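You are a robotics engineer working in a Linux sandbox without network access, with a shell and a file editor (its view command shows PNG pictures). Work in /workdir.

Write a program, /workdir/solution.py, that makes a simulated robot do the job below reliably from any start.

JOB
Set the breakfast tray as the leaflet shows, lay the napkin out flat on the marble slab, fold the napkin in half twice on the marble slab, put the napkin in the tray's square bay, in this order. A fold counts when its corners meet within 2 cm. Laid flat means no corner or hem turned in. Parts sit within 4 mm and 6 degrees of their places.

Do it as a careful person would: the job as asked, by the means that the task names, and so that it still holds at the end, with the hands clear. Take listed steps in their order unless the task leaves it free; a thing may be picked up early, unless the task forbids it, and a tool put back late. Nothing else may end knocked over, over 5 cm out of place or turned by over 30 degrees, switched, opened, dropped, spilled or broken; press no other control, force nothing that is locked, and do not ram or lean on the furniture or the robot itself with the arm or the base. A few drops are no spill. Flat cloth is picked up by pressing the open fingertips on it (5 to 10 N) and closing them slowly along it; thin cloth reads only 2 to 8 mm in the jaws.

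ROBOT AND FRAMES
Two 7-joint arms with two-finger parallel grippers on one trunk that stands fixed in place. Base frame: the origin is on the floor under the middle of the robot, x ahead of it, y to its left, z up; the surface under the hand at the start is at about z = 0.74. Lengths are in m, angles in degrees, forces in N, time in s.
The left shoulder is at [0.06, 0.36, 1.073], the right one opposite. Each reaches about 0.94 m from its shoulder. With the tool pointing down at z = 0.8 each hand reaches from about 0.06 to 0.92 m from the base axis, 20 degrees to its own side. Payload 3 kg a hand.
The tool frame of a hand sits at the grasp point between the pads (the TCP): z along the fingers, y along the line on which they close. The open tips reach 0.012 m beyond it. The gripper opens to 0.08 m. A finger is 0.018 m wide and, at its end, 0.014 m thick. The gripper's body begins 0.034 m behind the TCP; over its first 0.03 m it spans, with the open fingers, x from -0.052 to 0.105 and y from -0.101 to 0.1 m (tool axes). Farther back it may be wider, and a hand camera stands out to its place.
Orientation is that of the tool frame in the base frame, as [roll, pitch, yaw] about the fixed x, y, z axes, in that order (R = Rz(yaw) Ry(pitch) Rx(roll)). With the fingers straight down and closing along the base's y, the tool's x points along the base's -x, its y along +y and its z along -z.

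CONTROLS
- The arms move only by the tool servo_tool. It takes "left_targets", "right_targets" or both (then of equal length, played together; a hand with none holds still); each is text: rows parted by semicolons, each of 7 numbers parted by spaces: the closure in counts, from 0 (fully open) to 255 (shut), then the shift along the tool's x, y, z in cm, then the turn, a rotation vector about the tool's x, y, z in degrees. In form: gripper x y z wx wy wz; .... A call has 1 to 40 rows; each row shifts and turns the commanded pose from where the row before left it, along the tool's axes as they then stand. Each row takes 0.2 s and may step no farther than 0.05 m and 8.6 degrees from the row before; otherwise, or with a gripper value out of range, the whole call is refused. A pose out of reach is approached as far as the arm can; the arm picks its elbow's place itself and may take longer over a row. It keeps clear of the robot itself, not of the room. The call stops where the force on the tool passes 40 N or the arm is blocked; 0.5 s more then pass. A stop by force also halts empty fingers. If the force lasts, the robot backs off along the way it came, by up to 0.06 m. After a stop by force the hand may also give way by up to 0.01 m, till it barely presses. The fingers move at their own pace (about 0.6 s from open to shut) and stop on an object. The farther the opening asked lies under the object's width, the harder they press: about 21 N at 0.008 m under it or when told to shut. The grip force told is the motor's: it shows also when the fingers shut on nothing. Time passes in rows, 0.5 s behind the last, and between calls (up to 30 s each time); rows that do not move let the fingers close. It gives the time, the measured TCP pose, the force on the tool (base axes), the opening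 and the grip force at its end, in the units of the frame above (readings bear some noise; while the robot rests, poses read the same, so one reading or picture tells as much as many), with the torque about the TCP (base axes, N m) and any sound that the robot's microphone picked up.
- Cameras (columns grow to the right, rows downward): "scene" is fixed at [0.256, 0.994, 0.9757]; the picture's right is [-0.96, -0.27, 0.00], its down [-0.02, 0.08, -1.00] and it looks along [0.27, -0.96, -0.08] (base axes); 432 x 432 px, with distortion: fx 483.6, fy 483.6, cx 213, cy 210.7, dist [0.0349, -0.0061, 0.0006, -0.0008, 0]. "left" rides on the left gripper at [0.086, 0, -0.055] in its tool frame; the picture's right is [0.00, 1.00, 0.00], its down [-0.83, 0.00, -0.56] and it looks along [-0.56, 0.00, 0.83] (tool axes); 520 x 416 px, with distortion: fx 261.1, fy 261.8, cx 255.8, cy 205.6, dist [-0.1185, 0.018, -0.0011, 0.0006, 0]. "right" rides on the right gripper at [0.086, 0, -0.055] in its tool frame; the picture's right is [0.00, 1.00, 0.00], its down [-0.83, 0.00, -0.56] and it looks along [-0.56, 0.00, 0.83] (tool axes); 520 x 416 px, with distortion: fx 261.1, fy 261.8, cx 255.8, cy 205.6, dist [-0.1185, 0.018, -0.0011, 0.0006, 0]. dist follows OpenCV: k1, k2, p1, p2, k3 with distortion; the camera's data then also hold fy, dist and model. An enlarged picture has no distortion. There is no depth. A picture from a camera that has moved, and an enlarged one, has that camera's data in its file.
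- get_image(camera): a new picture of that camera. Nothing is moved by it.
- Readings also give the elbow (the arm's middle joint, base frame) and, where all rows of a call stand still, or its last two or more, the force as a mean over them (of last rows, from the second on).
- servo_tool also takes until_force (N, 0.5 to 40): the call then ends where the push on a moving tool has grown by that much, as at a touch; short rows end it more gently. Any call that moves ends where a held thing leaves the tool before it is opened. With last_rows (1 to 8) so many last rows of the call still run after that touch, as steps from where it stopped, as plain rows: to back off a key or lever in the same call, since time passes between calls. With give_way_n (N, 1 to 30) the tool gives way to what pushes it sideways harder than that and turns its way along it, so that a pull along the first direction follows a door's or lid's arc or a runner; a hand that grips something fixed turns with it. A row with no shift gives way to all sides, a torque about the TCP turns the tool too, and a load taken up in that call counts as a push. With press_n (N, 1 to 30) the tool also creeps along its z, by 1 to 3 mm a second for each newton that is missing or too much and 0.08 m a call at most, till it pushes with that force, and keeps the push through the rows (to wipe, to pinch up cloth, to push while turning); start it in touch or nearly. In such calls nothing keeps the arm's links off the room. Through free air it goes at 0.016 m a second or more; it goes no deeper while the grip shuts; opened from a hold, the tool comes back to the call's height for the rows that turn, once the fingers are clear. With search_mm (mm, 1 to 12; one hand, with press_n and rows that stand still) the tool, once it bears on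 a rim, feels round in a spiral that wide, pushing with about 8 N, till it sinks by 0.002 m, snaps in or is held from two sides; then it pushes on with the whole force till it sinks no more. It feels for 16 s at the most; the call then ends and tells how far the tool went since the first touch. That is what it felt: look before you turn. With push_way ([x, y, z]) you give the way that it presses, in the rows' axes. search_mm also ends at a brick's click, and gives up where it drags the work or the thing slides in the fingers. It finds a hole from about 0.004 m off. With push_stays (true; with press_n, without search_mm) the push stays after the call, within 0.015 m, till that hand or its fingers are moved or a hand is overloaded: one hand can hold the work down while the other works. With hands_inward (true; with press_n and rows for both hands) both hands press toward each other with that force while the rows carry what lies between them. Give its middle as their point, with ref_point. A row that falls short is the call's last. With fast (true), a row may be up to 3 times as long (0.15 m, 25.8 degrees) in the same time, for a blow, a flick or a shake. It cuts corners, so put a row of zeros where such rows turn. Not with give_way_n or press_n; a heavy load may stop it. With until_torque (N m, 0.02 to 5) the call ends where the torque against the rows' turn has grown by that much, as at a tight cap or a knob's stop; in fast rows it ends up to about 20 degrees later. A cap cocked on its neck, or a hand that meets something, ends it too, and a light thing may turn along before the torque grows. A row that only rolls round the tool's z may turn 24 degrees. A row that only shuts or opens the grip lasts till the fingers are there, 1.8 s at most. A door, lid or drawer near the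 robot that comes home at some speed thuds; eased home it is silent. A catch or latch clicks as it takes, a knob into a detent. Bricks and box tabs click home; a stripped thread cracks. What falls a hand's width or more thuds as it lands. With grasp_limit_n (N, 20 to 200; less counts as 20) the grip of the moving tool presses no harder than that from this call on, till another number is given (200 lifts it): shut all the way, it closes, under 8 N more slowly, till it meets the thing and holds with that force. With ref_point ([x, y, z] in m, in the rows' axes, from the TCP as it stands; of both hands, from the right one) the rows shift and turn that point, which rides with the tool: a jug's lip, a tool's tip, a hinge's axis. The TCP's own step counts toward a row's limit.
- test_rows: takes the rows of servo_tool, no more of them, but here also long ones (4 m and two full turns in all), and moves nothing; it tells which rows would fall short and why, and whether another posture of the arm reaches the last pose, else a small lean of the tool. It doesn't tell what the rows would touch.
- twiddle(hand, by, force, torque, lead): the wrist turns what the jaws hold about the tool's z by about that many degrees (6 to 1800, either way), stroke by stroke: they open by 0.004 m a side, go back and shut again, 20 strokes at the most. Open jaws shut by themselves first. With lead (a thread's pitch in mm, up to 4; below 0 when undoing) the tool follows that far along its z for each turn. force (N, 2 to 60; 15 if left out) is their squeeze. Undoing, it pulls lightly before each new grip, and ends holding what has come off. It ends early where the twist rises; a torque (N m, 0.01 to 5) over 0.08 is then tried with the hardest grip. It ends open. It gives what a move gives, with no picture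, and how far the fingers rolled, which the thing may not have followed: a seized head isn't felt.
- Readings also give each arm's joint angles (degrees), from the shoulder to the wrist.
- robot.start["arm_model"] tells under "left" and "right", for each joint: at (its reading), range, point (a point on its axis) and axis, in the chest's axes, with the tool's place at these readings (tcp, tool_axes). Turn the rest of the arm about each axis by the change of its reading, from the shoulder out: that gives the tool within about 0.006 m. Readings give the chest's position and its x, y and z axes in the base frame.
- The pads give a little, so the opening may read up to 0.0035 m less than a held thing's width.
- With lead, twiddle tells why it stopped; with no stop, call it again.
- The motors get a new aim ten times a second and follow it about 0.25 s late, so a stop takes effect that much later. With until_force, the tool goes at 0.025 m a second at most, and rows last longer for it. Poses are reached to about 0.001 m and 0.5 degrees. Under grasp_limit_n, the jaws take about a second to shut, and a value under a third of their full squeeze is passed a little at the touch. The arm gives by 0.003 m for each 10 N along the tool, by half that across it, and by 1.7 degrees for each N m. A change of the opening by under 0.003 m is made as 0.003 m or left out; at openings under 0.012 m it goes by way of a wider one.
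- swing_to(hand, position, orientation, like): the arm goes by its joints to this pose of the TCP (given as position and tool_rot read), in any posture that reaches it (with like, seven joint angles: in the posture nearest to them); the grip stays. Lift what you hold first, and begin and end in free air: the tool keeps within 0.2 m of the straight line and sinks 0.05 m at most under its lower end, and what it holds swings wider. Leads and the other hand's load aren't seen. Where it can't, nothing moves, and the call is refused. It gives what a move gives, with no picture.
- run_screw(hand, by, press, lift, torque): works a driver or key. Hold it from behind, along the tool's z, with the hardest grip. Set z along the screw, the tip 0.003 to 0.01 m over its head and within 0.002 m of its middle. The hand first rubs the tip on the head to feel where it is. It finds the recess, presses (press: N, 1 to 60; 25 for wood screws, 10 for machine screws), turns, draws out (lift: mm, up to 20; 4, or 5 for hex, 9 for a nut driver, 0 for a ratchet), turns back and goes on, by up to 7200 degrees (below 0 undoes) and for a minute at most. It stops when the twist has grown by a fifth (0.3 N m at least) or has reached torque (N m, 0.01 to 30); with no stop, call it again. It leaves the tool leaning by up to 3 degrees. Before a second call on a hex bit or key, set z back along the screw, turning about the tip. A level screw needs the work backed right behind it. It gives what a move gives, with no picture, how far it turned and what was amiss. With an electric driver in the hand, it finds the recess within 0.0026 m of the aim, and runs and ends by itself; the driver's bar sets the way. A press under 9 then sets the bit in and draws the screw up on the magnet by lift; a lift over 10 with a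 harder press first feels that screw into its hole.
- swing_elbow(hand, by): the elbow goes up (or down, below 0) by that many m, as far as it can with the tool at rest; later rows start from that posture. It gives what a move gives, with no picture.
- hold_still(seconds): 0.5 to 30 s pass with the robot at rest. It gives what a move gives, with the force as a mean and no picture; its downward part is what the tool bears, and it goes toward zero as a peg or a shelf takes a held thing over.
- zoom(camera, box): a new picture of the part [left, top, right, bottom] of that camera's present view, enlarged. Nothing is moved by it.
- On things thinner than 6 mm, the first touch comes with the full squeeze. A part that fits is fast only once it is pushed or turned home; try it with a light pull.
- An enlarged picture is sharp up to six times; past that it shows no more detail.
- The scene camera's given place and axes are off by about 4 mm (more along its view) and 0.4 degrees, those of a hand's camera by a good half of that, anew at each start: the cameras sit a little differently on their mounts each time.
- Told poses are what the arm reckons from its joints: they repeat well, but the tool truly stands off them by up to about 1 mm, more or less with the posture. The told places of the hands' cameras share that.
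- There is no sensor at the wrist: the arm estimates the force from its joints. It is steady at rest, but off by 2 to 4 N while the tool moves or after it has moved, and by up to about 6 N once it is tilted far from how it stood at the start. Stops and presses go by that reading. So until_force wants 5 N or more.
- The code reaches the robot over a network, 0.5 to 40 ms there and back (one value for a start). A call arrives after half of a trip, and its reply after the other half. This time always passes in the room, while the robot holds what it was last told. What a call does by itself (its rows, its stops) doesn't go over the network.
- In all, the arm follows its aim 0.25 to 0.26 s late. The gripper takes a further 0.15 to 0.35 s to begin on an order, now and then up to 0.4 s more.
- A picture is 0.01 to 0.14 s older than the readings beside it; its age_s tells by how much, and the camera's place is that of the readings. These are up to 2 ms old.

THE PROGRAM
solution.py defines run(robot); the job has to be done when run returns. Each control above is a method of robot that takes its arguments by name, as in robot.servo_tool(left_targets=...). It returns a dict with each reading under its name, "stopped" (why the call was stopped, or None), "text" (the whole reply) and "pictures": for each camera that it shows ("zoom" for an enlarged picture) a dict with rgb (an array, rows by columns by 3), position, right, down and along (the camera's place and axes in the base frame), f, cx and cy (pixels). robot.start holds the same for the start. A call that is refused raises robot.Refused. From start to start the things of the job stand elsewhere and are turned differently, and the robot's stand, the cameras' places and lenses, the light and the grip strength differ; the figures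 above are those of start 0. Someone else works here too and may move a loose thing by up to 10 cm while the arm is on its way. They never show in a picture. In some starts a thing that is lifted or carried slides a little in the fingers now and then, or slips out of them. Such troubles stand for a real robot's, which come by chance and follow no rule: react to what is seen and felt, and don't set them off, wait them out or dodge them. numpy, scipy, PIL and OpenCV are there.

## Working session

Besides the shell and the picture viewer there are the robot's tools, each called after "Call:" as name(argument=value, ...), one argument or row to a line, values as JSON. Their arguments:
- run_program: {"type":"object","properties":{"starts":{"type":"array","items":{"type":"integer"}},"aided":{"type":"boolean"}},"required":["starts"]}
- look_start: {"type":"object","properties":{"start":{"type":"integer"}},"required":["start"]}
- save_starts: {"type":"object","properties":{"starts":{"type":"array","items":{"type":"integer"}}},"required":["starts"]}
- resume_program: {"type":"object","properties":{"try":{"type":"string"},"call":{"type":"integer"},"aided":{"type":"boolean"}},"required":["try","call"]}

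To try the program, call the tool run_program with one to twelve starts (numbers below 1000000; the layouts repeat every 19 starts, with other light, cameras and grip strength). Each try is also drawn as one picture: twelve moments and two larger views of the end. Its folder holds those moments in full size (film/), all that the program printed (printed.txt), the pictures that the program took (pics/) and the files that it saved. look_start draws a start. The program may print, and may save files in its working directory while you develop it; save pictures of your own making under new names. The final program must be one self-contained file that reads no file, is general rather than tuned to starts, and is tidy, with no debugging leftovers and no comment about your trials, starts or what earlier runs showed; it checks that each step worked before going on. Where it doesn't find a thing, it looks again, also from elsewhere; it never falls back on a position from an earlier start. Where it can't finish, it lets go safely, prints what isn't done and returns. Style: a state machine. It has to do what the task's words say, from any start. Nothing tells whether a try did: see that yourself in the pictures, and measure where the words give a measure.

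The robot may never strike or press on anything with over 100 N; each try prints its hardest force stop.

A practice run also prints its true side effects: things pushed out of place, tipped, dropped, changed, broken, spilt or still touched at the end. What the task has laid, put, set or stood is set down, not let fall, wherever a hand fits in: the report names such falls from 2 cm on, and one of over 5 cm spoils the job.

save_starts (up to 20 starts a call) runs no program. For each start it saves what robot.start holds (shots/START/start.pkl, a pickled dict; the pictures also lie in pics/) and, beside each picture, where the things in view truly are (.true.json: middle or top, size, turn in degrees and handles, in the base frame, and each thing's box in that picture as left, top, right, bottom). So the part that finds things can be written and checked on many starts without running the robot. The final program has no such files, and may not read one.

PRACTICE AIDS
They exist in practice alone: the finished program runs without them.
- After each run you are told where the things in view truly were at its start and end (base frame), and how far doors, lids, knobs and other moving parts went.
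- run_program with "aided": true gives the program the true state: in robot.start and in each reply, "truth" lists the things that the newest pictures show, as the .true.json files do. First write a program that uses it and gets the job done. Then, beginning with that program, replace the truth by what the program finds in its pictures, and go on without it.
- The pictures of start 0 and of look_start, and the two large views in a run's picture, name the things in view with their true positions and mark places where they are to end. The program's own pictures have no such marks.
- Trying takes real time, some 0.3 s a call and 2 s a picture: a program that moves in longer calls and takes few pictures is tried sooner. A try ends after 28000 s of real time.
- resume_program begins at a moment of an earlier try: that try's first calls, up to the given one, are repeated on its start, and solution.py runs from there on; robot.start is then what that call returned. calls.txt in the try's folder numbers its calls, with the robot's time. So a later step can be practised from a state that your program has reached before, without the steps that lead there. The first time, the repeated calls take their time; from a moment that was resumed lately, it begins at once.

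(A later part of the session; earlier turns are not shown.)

View /workdir/view/a.png

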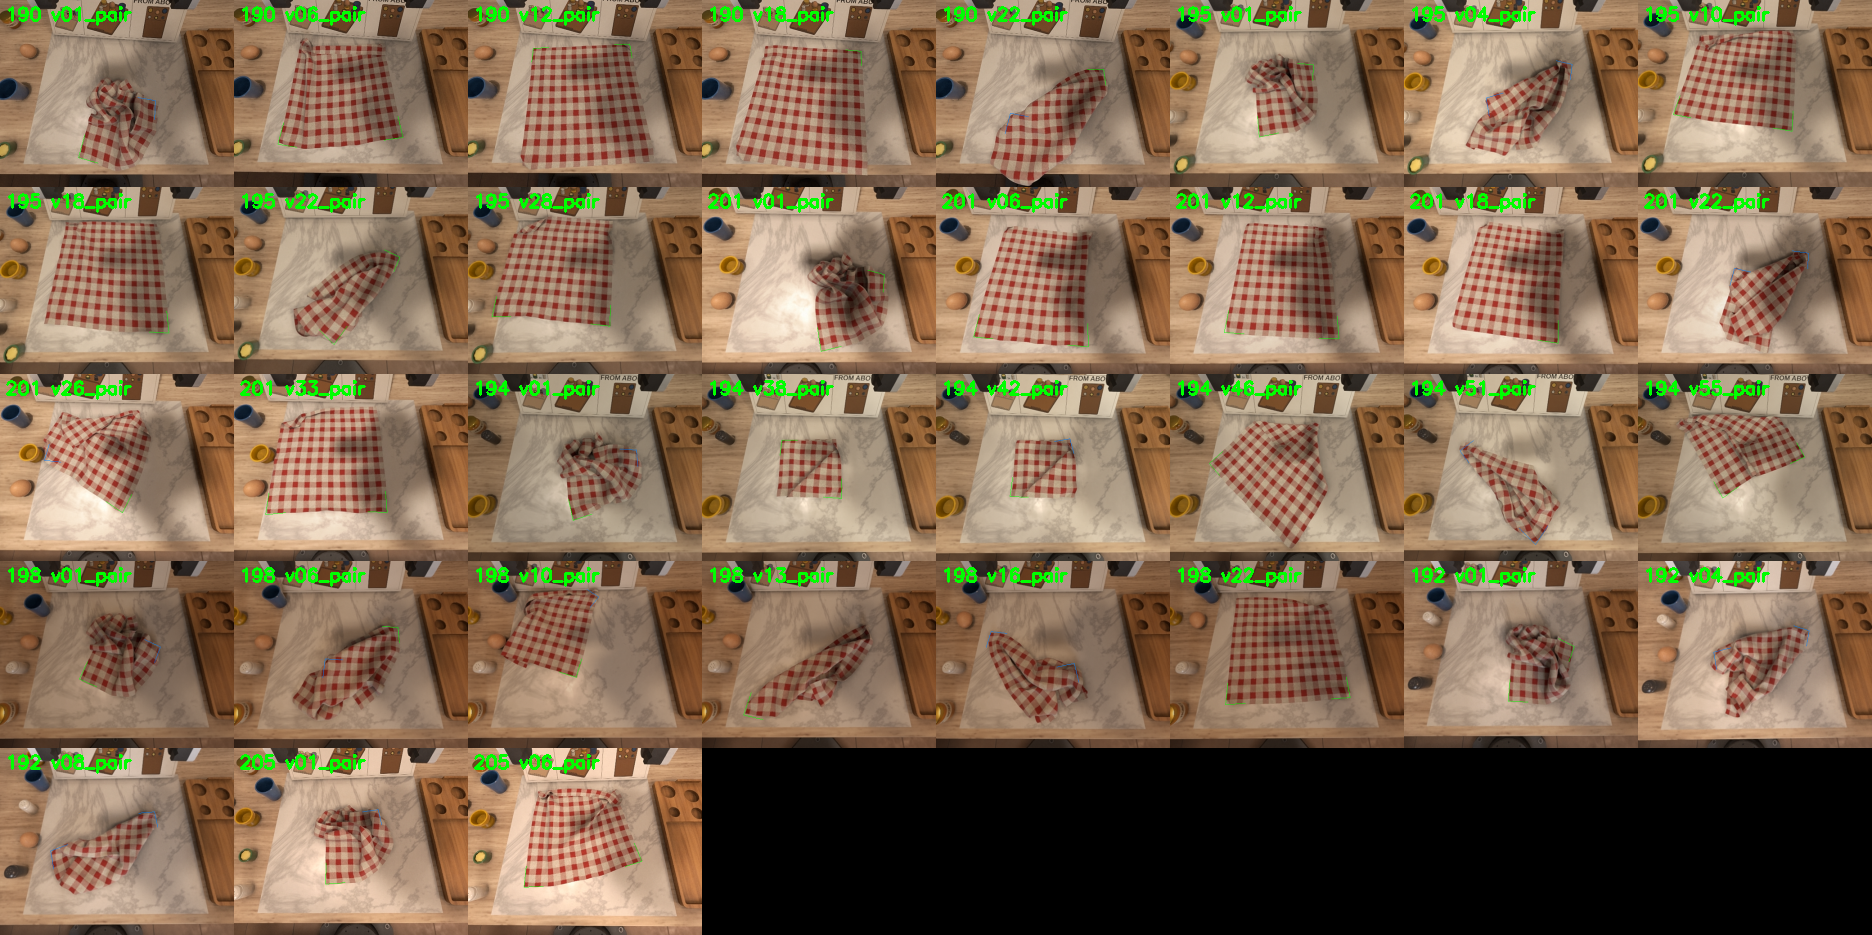

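```bash
cd /workdir; wc -l src/*.py; cat src/10_base.py
```

```text
   379 src/10_base.py
    69 src/20_calib.py
    95 src/25_outlines.py
   135 src/30_parts.py
   206 src/40_room.py
   347 src/50_tray.py
   131 src/60_cloth.py
   471 src/70_napkin.py
   241 src/90_job.py
  2074 total
"""Sets the breakfast tray, lays the napkin flat, folds it twice and puts it in the tray's bay."""
import collections
import contextlib
import copy
import enum
import itertools

import cv2
import numpy as np
from scipy import ndimage, optimize
from scipy.spatial.transform import Rotation

TABLE = 0.74
UP = np.array([0.0, 0.0, 1.0])
HANDS = ("left", "right")
SIDE = {"left": 1, "right": -1}
OTHER = {"left": "right", "right": "left"}
SHOULDER = {"left": np.array([0.06, 0.36]), "right": np.array([0.06, -0.36])}
WRIST_RANGE = {"left": (-195, 105), "right": (-105, 195)}
OPEN = 0.08
TIP = 0.012
CAMERA_AT = np.array([0.0855, 0.0, -0.054])
CAMERA_PITCH = 34.0


class Trouble(Exception):
    """A step did not work out."""


# ---------------------------------------------------------------- geometry

def unit(degrees):
    a = np.radians(degrees)
    return np.stack([np.cos(a), np.sin(a)], -1)


def bearing(v):
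    v = np.asarray(v)
    return np.degrees(np.arctan2(v[..., 1], v[..., 0]))


def wrap(degrees, period=360.0):
    return (degrees + period / 2) % period - period / 2


def norm(v):
    return np.linalg.norm(v, axis=-1)


def lift(xy, z):
    xy = np.asarray(xy, float)[..., :2]
    return np.concatenate([xy, np.broadcast_to(z, xy.shape[:-1])[..., None]], -1)


def to_world(frame, points):
    """Points given in a planar frame (x, y, heading) as points of the base frame."""
    points = np.array(points, float)
    points[..., :2] = frame[:2] + points[..., :1] * unit(frame[2]) + points[..., 1:2] * unit(frame[2] + 90)
    return points


def to_frame(frame, points):
    points = np.array(points, float)
    d = points[..., :2] - frame[:2]
    points[..., :2] = np.stack([d @ unit(frame[2]), d @ unit(frame[2] + 90)], -1)
    return points


def turned(v, about, degrees):
    return Rotation.from_rotvec(np.multiply(about, degrees), degrees=True).apply(v)


def pose(xy, z, yaw, pitch=0.0, lean=(0.0, 0.0)):
    """A tool pose as (x, y, z, yaw, tilt about x, tilt about y).

    Yaw is the way the camera faces. Pitch tilts the wrist that way, about the closing line; lean tilts it
    toward a direction of the base frame, by the vector's length in degrees.
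    """
    toward = pitch * unit(yaw) + lean
    return np.array([xy[0], xy[1], z, yaw, -toward[1], toward[0]], float)


def shifted(p, dx=0.0, dy=0.0, dz=0.0):
    return p + [dx, dy, dz, 0, 0, 0]


def at_height(p, z):
    return shifted(p, dz=z - p[2])


def axes(p):
    tilt = Rotation.from_rotvec([p[4], p[5], 0], degrees=True)
    return (tilt * Rotation.from_euler("z", p[3], degrees=True)).as_matrix() @ np.diag([-1.0, 1.0, -1.0])


def pose_from(position, rot, near_yaw):
    matrix = Rotation.from_euler("xyz", rot, degrees=True).as_matrix()
    up = -matrix[:, 2]
    axis = np.cross([0, 0, 1], up)
    tilt = axis / max(norm(axis), 1e-9) * np.arccos(np.clip(up[2], -1, 1))
    yaw = bearing(-(Rotation.from_rotvec(-tilt).as_matrix() @ matrix)[:, 0])
    return np.array([*position, near_yaw + wrap(yaw - near_yaw), *np.degrees(tilt[:2])])


def viewpoint(target, distance, yaw, slant=0.0):
    """The pose whose camera looks at a table point from that far, slanted from straight down."""
    p = pose((0, 0), 0, yaw, CAMERA_PITCH - slant)
    back = np.array([*(-np.sin(np.radians(slant)) * unit(yaw)), np.cos(np.radians(slant))])
    p[:3] = lift(target, TABLE) + distance * back - axes(p) @ CAMERA_AT
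    return p


def wrist_allows(hand, p):
    low, high = WRIST_RANGE[hand]
    return low <= p[3] - bearing(p[:2] - SHOULDER[hand]) <= high


# ---------------------------------------------------------------- pictures

def box_points(x, y, z):
    return np.array([[a, b, c] for a in x for b in y for c in z])


class View:
    """A picture of a hand camera with its place, corrected by that camera's calibration.

    Its tones are the logs of red over green and of green over blue, both zero on marble, and of the brightness.
    """

    def __init__(self, picture, tool, opening, correction, white):
        self.rgb, self.white = picture["rgb"], white
        self.size = np.array(self.rgb.shape[1::-1])
        self.focal = np.array([picture["f"], picture.get("fy", picture["f"])])
        self.middle = np.array([picture["cx"], picture["cy"]])
        self.dist = np.array(picture.get("dist", np.zeros(5)), float)
        self.told_position = np.array(picture["position"], float)
        self.told_axes = np.array([picture["right"], picture["down"], picture["along"]], float).T
        self.tool, self.opening, self.floor = tool, opening, 0.0
        self.correct(correction)
        self.free = self._unhidden()
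        log = np.log(cv2.GaussianBlur(self.rgb.astype(np.float32), (0, 0), 0.9) + 8)
        red, green, blue = np.moveaxis(log, -1, 0)
        self.tones = np.float32(np.stack([red - green - white[0], green - blue - white[1], log.mean(-1)], -1))

    def correct(self, correction):
        """Applies a shift and a turn of the camera on its mount, and a shift in the base frame."""
        self.correction = correction
        self.position = self.told_position + self.told_axes @ correction[:3] + correction[6:]
        self.axes = self.told_axes @ Rotation.from_rotvec(correction[3:6]).as_matrix()

    def project(self, points):
        d = np.float32((np.asarray(points) - self.position) @ self.axes)
        depth = np.maximum(d[..., 2], 1e-3)
        x, y = np.clip(d[..., 0] / depth, -2, 2), np.clip(d[..., 1] / depth, -2, 2)
        k1, k2, p1, p2, _ = self.dist.tolist()
        r2 = x * x + y * y
        k = 1 + k1 * r2 + k2 * r2 * r2
        bent = [x * k + 2 * p1 * x * y + p2 * (r2 + 2 * x * x), y * k + p1 * (r2 + 2 * y * y) + 2 * p2 * x * y]
        return np.stack(bent, -1) * self.focal + self.middle

    def ground(self, pixels, z=TABLE):
        """Where the rays of these pixels meet the level z."""
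        flat = ((np.asarray(pixels, float) - self.middle) / self.focal).reshape(-1, 1, 2)
        rays = lift(cv2.undistortPoints(flat, np.eye(3), self.dist)[:, 0], 1.0) @ self.axes.T
        return (self.position + rays * ((z - self.position[2]) / rays[:, 2:]))[:, :2]

    def _unhidden(self):
        """The pixels that the hand's own fingers and body leave free."""
        free = np.ones(self.rgb.shape[:2], np.uint8)
        gap = self.opening / 2
        blocks = [box_points((-0.03, 0.022), (y, y + 0.04), (-0.04, -0.032)) for y in np.arange(-0.1, 0.09, 0.04)]
        for s in (-1, 1):
            pad = box_points((-0.011, 0.011), (s * (gap - 0.002), s * (gap + 0.016)), (-0.009, 0.014))
            root = box_points((-0.012, 0.012), (s * (gap + 0.004), s * (gap + 0.028)), (-0.04, -0.026))
            blocks += [pad, np.vstack([pad[::2], root])]
        for block in blocks:
            self._hide(free, self.tool[:3] + block @ axes(self.tool).T)
        free[[0, -1]] = free[:, [0, -1]] = 0
        return free

    def _hide(self, free, points):
        cv2.fillConvexPoly(free, cv2.convexHull(np.round(self.project(points)).astype(np.int32)), 0)

    def behind(self, bodies, floor=0.0):
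        """The same view without what lies under the floor, or what these bodies, each given by its points, cover."""
        view = copy.copy(self)
        view.free, view.floor = self.free.copy(), floor
        for points in bodies:
            self._hide(view.free, points)
        return view

    def sample(self, image, pixels, border=cv2.BORDER_REPLICATE):
        flat = np.asarray(pixels, np.float32).reshape(-1, 2)
        padded = np.pad(flat, ((0, -len(flat) % 512), (0, 0))).reshape(-1, 512, 2)
        values = cv2.remap(image, padded, None, cv2.INTER_LINEAR, borderMode=border)
        return values.reshape(-1, *image.shape[2:])[:len(flat)].reshape(*pixels.shape[:-1], *image.shape[2:])

    def sees(self, pixels):
        return self.sample(self.free, pixels, cv2.BORDER_CONSTANT) > 0

    def tones_at(self, points):
        """The tones at these points, and which of the points are in sight."""
        pixels = self.project(points)
        return self.sample(self.tones, pixels), self.sees(pixels) & (points[..., 2] > self.floor)

    def contrast(self, points, normals, reach, sharp=False):
        """How plainly an edge shows across each point, from 0 to 1, and which of the points are in sight.

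        With sharp, what goes on changing outside the edge, as in soft shade or in print, does not count.
        """
        weights = np.float32([2.5, 2.0, 1.0])
        (inner, seen), (outer, seen_too) = (self.tones_at(points + s * reach * normals) for s in (-1, 1))
        step = norm((inner - outer) * weights)
        noise = norm((self.tones_at(points + 3 * reach * normals)[0] - outer) * weights) if sharp else 0.0
        return (step - noise) / (step + noise + 0.15), seen & seen_too


def make_grid(low, high, step):
    x, y = (np.arange(a, b + step / 2, step) for a, b in zip(low, high))
    return np.stack(np.meshgrid(x, y, indexing="ij"), -1)


# ---------------------------------------------------------------- the arms

def counts(opening):
    return int(round(np.clip(255 * (1 - opening / OPEN), 0, 255)))


class Arms:
    """Moves the hands to poses of the base frame and takes their pictures."""

    def __init__(self, robot):
        self.robot = robot
        self.reading = robot.start
        self.aim = {hand: np.zeros(6) for hand in HANDS}
        self.aim = {hand: self.measured(hand) for hand in HANDS}
        self.closure = {hand: counts(self.opening(hand)) for hand in HANDS}
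        self.correction = {hand: np.zeros(9) for hand in HANDS}
        self.white = {hand: np.array([0.11, 0.12]) for hand in HANDS}
        self.lens = {}

    def measured(self, hand):
        return pose_from(self.reading[hand + "_position"], self.reading[hand + "_tool_rot"], self.aim[hand][3])

    def opening(self, hand):
        return self.reading[hand + "_grip_width"]

    def force(self, hand):
        return np.array(self.reading.get(hand + "_mean force", self.reading[hand + "_force"]))

    def _track(self, paths, step, turn):
        """The poses, row by row, that take each hand through its waypoints in step with the other."""
        tracks = {hand: [self.aim[hand]] for hand in paths}
        for goals in zip(*paths.values()):
            spans = [goal - track[-1] for goal, track in zip(goals, tracks.values())]
            n = max(max(norm(s[:3]) / step, np.hypot(s[3], norm(s[4:])) * 1.15 / turn) for s in spans)
            n = max(1, int(np.ceil(n - 1e-6)))
            for span, track in zip(spans, tracks.values()):
                start = track[-1]
                track += [start + span * (i + 1) / n for i in range(n)]
        return tracks

    def _rows(self, hand, track, closure=None):
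        """The rows of a track, in the course of which the fingers go evenly to the closure, if one is given."""
        rows = []
        closures = np.linspace(self.closure[hand], self.closure[hand] if closure is None else closure, len(track))
        for a, b, fingers in zip(track, track[1:], closures[1:]):
            shift = axes(a).T @ (b[:3] - a[:3]) * 100
            turn = Rotation.from_matrix(axes(a).T @ axes(b)).as_rotvec(degrees=True)
            rows.append(f"{fingers:.0f} " + " ".join(f"{v:.4f}" for v in (*shift, *turn)))
        return rows

    def _servo(self, rows, **options):
        self.reading = self.robot.servo_tool(**{h + "_targets": ";".join(r) for h, r in rows.items()}, **options)
        if "40 N" in (self.reading["stopped"] or ""): print("HARD", self.reading["clock"], options, self.reading["stopped"][:150])  #dev
        return self.reading["stopped"]

    def move_both(self, paths, step=0.045, turn=8.4, settle=0, **options):
        """Runs the waypoints of one hand or both. Tells why the move ended early, or None."""
        tracks = self._track(paths, step, turn)
        tracks = {hand: track + [track[-1]] * settle for hand, track in tracks.items()}
        for first in range(0, len(next(iter(tracks.values()))) - 1, 40):
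            part = {hand: track[first:first + 41] for hand, track in tracks.items()}
            stopped = self._servo({hand: self._rows(hand, track) for hand, track in part.items()}, **options)
            for hand, track in part.items():
                self.aim[hand] = track[-1]
                miss = self.measured(hand) - track[-1]
                if stopped or norm(miss[:3]) > 0.003 or norm(miss[3:]) > 1.5:
                    self.aim[hand] = self.measured(hand)
                if not stopped and (norm(miss[:3]) > 0.012 or norm(miss[3:]) > 5):
                    stopped = "fell short"
                    print("SHORT", hand, miss, track[-1], [l for l in self.reading["text"].split("\n") if "reach" in l or hand + "_joint" in l])  #dev
            if stopped:
                return stopped
        return None

    def move(self, hand, *waypoints, **options):
        return self.move_both({hand: waypoints}, **options)

    def twist(self, hand):
        """How far the upper arm or the forearm is rolled out of the arm's upright plane."""
        return np.abs(self.reading[hand + "_joint angles"])[[2, 4]].max()

    def raise_elbow(self, hand):
        if self.twist(hand) > 25:
            print("  elbow", hand, self.reading[hand + "_joint angles"], self.reading["clock"], end=" ")  #dev
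            with contextlib.suppress(self.robot.Refused):
                self.reading = self.robot.swing_elbow(hand=hand, by=0.2)
            print("->", self.reading[hand + "_joint angles"], self.reading["clock"], np.round((self.measured(hand) - self.aim[hand]) * [1000, 1000, 1000, 1, 1, 1], 1))  #dev

    def swing(self, hand, goal):
        """Goes to the goal by the joints, into the posture with the elbow upright."""
        rot = Rotation.from_matrix(axes(goal)).as_euler("xyz", degrees=True)
        aside = float(bearing(goal[:2] - SHOULDER[hand]))
        try:
            self.reading = self.robot.swing_to(hand=hand, position=goal[:3].tolist(), orientation=rot.tolist(),
                                               like=[-aside, -20, 0, 140, 0, 60, float(goal[3]) - aside])
        except self.robot.Refused as refusal:
            raise Trouble(f"the {hand} arm finds no way back") from refusal
        self.aim[hand] = goal.copy()
        self.aim[hand] = self.measured(hand)
        print("  SWING", hand, self.aim[hand], self.reading[hand + "_joint angles"])  #dev

    def home_in(self, hand, goal, tolerance=0.0006):
        """Takes out what a free hand's measured pose still lacks of the goal."""
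        for _ in range(3):
            miss = goal - self.measured(hand)
            if norm(miss[:3]) < tolerance and norm(miss[3:]) < 0.6:
                break
            if self.move(hand, self.aim[hand] + miss, settle=1):
                return
        self.aim[hand] = goal.copy()

    def reaches(self, paths):
        """Whether the arms can follow these waypoints from where they are."""
        if not all(wrist_allows(hand, p) for hand, path in paths.items() for p in path):
            return False
        tracks = self._track(paths, 0.15, 30)
        rows = {hand + "_targets": ";".join(self._rows(hand, track)) for hand, track in tracks.items()}
        try:
            return "fall short" not in self.robot.test_rows(**rows)["text"]
        except self.robot.Refused:
            return False

    def set_opening(self, hand, opening):
        """The opening that the next move goes to."""
        self.closure[hand] = counts(opening)

    def grip(self, hands, *openings, **options):
        """Takes the fingers of these hands through the openings while the arms stand still."""
        for hand in hands:
            self.set_opening(hand, openings[-1])
        return self._servo({hand: [f"{counts(w)} 0 0 0 0 0 0" for w in openings] for hand in hands}, **options)

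    def spread_fingers(self, hand, goal, opening, steps, **options):
        """Opens the fingers evenly while the hand moves to the goal."""
        rows = self._rows(hand, np.linspace(self.aim[hand], goal, steps + 1), counts(opening))
        self.set_opening(hand, opening)
        self._servo({hand: rows + self._rows(hand, [goal] * 3)}, **options)
        self.aim[hand] = self.measured(hand)

    def look(self, hand):
        picture = self.robot.get_image(camera=hand)["pictures"][hand]
        return View(picture, self.measured(hand), self.opening(hand), self.correction[hand], self.white[hand])

    def zoom(self, hand, points):
        """An enlarged picture that takes in these points, as far as the camera sees them."""
        whole = self.lens.get(hand) or self.look(hand)
        self.lens[hand] = whole
        tool = self.measured(hand)
        in_tool = (np.reshape(points, (-1, 3)) - tool[:3]) @ axes(tool)
        pixels = whole.project(whole.tool[:3] + in_tool @ axes(whole.tool).T)
        low, high = np.clip(pixels.min(0), 0, whole.size), np.clip(pixels.max(0), 0, whole.size)
        span = whole.size * np.clip(np.max((high - low) / whole.size), 0.17, 1.0)
        corner = np.clip((low + high - span) / 2, 0, whole.size - span)
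        box = [int(v) for v in (*corner, *(corner + span))]
        picture = self.robot.zoom(camera=hand, box=box)["pictures"]["zoom"]
        return View(picture, tool, self.opening(hand), self.correction[hand], self.white[hand])
```

```bash
cd /workdir; cat src/60_cloth.py
```

```text
# ---------------------------------------------------------------- finding the napkin

NAPKIN = 0.32
CHECK, BAND, FIRST_BAND = 0.0333, 0.0148, 0.002
CLOTH = TABLE + 0.002
KINDS = ((0, 0), (1, 0), (1, 1), (0, 1))

Corner = collections.namedtuple("Corner", "frame kind score")
Sheet = collections.namedtuple("Sheet", "frame size fill points rim", defaults=(1, None, None))


def gingham(points, kind, blur=0.003):
    """How deeply the napkin is dyed at points given from one of its corners; the kind tells which corner it is."""
    along = np.where(kind, NAPKIN - points, points)
    band = np.clip((BAND / 2 - np.abs(wrap(along - FIRST_BAND, CHECK))) / blur + 0.5, 0, 1)
    inside = np.clip((NAPKIN / 2 - np.abs(along - NAPKIN / 2)) / blur + 0.5, 0, 1)
    return np.float32(band.mean(-1) * inside.prod(-1))


def dye_at(view, points, z=CLOTH):
    """What a view shows at these points: 0 for cream or no cloth, 0.5 for pink, 1 for red; and which are in sight."""
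    tones, seen = view.tones_at(lift(points, z))
    return np.float32(np.interp(redness(tones), (0.05, 0.13, 0.35, 0.65), (0, 0.5, 0.5, 1))), seen


def corner_weight(points):
    """How much each point about a corner counts: the cloth by its tip, and more so the bare ground beside it."""
    beyond, within = norm(np.minimum(points, 0)), norm(np.maximum(points, 0))
    ground = (beyond > 0.003) & (beyond < 0.019) & (within < 0.05)
    return np.float32(np.where(ground, 4.0, (beyond <= 0.003) & (within < 0.062)))


def fit_patch(view, points, dyes, weights, frame, shift, turn, z=CLOTH):
    """The frame near the given one at which the view shows these dyes best, and how well, up to 1."""
    step = min(0.003, shift / 2)
    frames = frames_around(frame, (shift, shift, turn), (step, step, 1200 * step))
    while True:
        ahead, left = (unit(frames[:, None, 2] + angle) for angle in (0, 90))
        shown, seen = dye_at(view, frames[:, None, :2] + points[:, :1] * ahead + points[:, 1:] * left, z)
        misfit = np.where(seen, (np.minimum(shown, dyes.max()) - dyes) ** 2, 0.04)
        scores = 1 - misfit @ weights / weights.sum() / 0.07
        frame = frames[scores.argmax()]
        if step < 0.0006:
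            return frame, scores.max()
        step /= 2.5
        steps = np.array([step, step, 1200 * step])
        frames = frames_around(frame, 2 * steps, steps)


def fit_corner(view, corner, shift=0.004, turn=8):
    """The corner where the view shows it. One of no kind is just a square end of cloth, of any number of layers."""
    points = make_grid((-0.018, -0.018), (0.068, 0.068), 0.003).reshape(-1, 2)
    points = points[corner_weight(points) > 0]
    weights = corner_weight(points)
    if corner.kind:
        dyes = gingham(points, corner.kind)
    else:
        dyes = np.float32(0.5 * np.clip(points / 0.003 + 0.5, 0, 1).prod(-1))
        weights = np.where(weights > 1, weights, 0.5)
    frame, score = fit_patch(view, points, dyes, weights, corner.frame, shift, turn)
    return Corner(frame, corner.kind, score)


def sheet_corner(sheet, far, hand):
    """The corner of a sheet's rectangle at its far or near end, on that hand's side."""
    signs = np.array([1 if far else -1, SIDE[hand]])
    return Corner(np.append(to_world(sheet.frame, signs * sheet.size / 2), sheet.frame[2] + bearing(-signs) - 45), None, 0)


def find_sheet(view, grid, heading, z=CLOTH):
    """The ground that the napkin covers, with the rectangle round it, turned nearest to that heading; or None."""
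    step = norm(grid[1, 0] - grid[0, 0])
    shown, seen = dye_at(view, grid, z)
    dyed = cv2.morphologyEx(np.uint8((shown > 0.25) & seen), cv2.MORPH_OPEN, np.ones((3, 3)))
    reach = round(0.02 / step)
    disc = cv2.getStructuringElement(cv2.MORPH_ELLIPSE, (2 * reach + 1,) * 2)
    labels, count = ndimage.label(cv2.morphologyEx(np.pad(dyed, reach + 1), cv2.MORPH_CLOSE, disc))
    if not count:
        return None
    covered = ndimage.binary_fill_holes(labels == 1 + np.bincount(labels.ravel())[1:].argmax())
    covered = covered[reach + 1:-reach - 1, reach + 1:-reach - 1]
    points = grid[covered]
    if len(points) * step ** 2 < 0.004:
        return None
    rim = max(cv2.findContours(np.uint8(covered), cv2.RETR_EXTERNAL, cv2.CHAIN_APPROX_NONE)[0], key=len)[::6, 0]
    middle, _, angle = cv2.minAreaRect(np.float32(points))
    frame = np.array([*middle, heading + wrap(angle - heading, 90)])
    size = np.ptp(to_frame(frame, points), axis=0)
    return Sheet(frame, size, len(points) * step ** 2 / np.prod(size + step / 2), points, grid[rim[:, 1], rim[:, 0]])


def top_corner(view, corner, z):
    """The tip of the top layer near a folded napkin's corner, by the run of its checks, and how well they fit."""
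    points = make_grid((0.018, 0.018), (0.085, 0.085), 0.003).reshape(-1, 2)
    frame, score = fit_patch(view, points, gingham(points, corner.kind), np.ones(len(points)), corner.frame, 0.015, 7, z)
    return Corner(frame, corner.kind, score)


def find_corners(view, low, high):
    """The corners of the napkin that lie open on bare ground within these bounds, the plainest first."""
    grid, around = make_grid(low - 0.072, high + 0.072, 0.002), make_grid((-0.072, -0.072), (0.072, 0.072), 0.002)
    shown, seen = dye_at(view, grid)
    plan = np.float32(np.where(seen, shown, 0.2))
    choices = [(heading, kind) for heading in np.arange(0, 360, 7.5) for kind in KINDS]
    misfits = []
    for heading, kind in choices:
        points = to_frame(np.array([0, 0, heading]), around)
        weights = corner_weight(points)
        misfits.append(cv2.matchTemplate(plan, gingham(points, kind, 0.005), cv2.TM_SQDIFF,
                                         mask=np.sqrt(weights / weights.sum())))
    least, choice = np.min(misfits, 0), np.argmin(misfits, 0)
    corners = []
    for i, j in np.argwhere((least == ndimage.minimum_filter(least, 21)) & (least < 0.04)):
        heading, kind = choices[choice[i, j]]
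        corners.append(fit_corner(view, Corner(np.append(grid[i + 36, j + 36], heading), kind, 0)))
    return sorted(corners, key=lambda corner: -corner.score)


def find_grips(view, sheet):
    """The places to take the napkin by: its open corners, and places on its rim, scored by how like a corner they are."""
    corners = find_corners(view, sheet.points.min(0) - 0.02, sheet.points.max(0) + 0.02)
    grips = [corner for corner in corners if corner.score > 0.9]
    around = [sheet.points[norm(sheet.points - place) < 0.045] for place in sheet.rim]
    usual = np.percentile([len(points) for points in around], 70)
    for place, points in zip(sheet.rim, around):
        likeness = max([0.5] + [c.score - norm(c.frame[:2] - place) for c in corners if norm(c.frame[:2] - place) < 0.03])
        if all(norm(grip.frame[:2] - place) > 0.04 for grip in grips if grip.kind):
            inward = bearing(points.mean(0) - place)
            grips.append(Corner(np.append(place - 0.005 * unit(inward), inward - 45), None,
                                likeness - 0.75 * max(len(points) / usual - 0.6, 0)))
    return sorted(grips, key=lambda grip: -grip.score)
```

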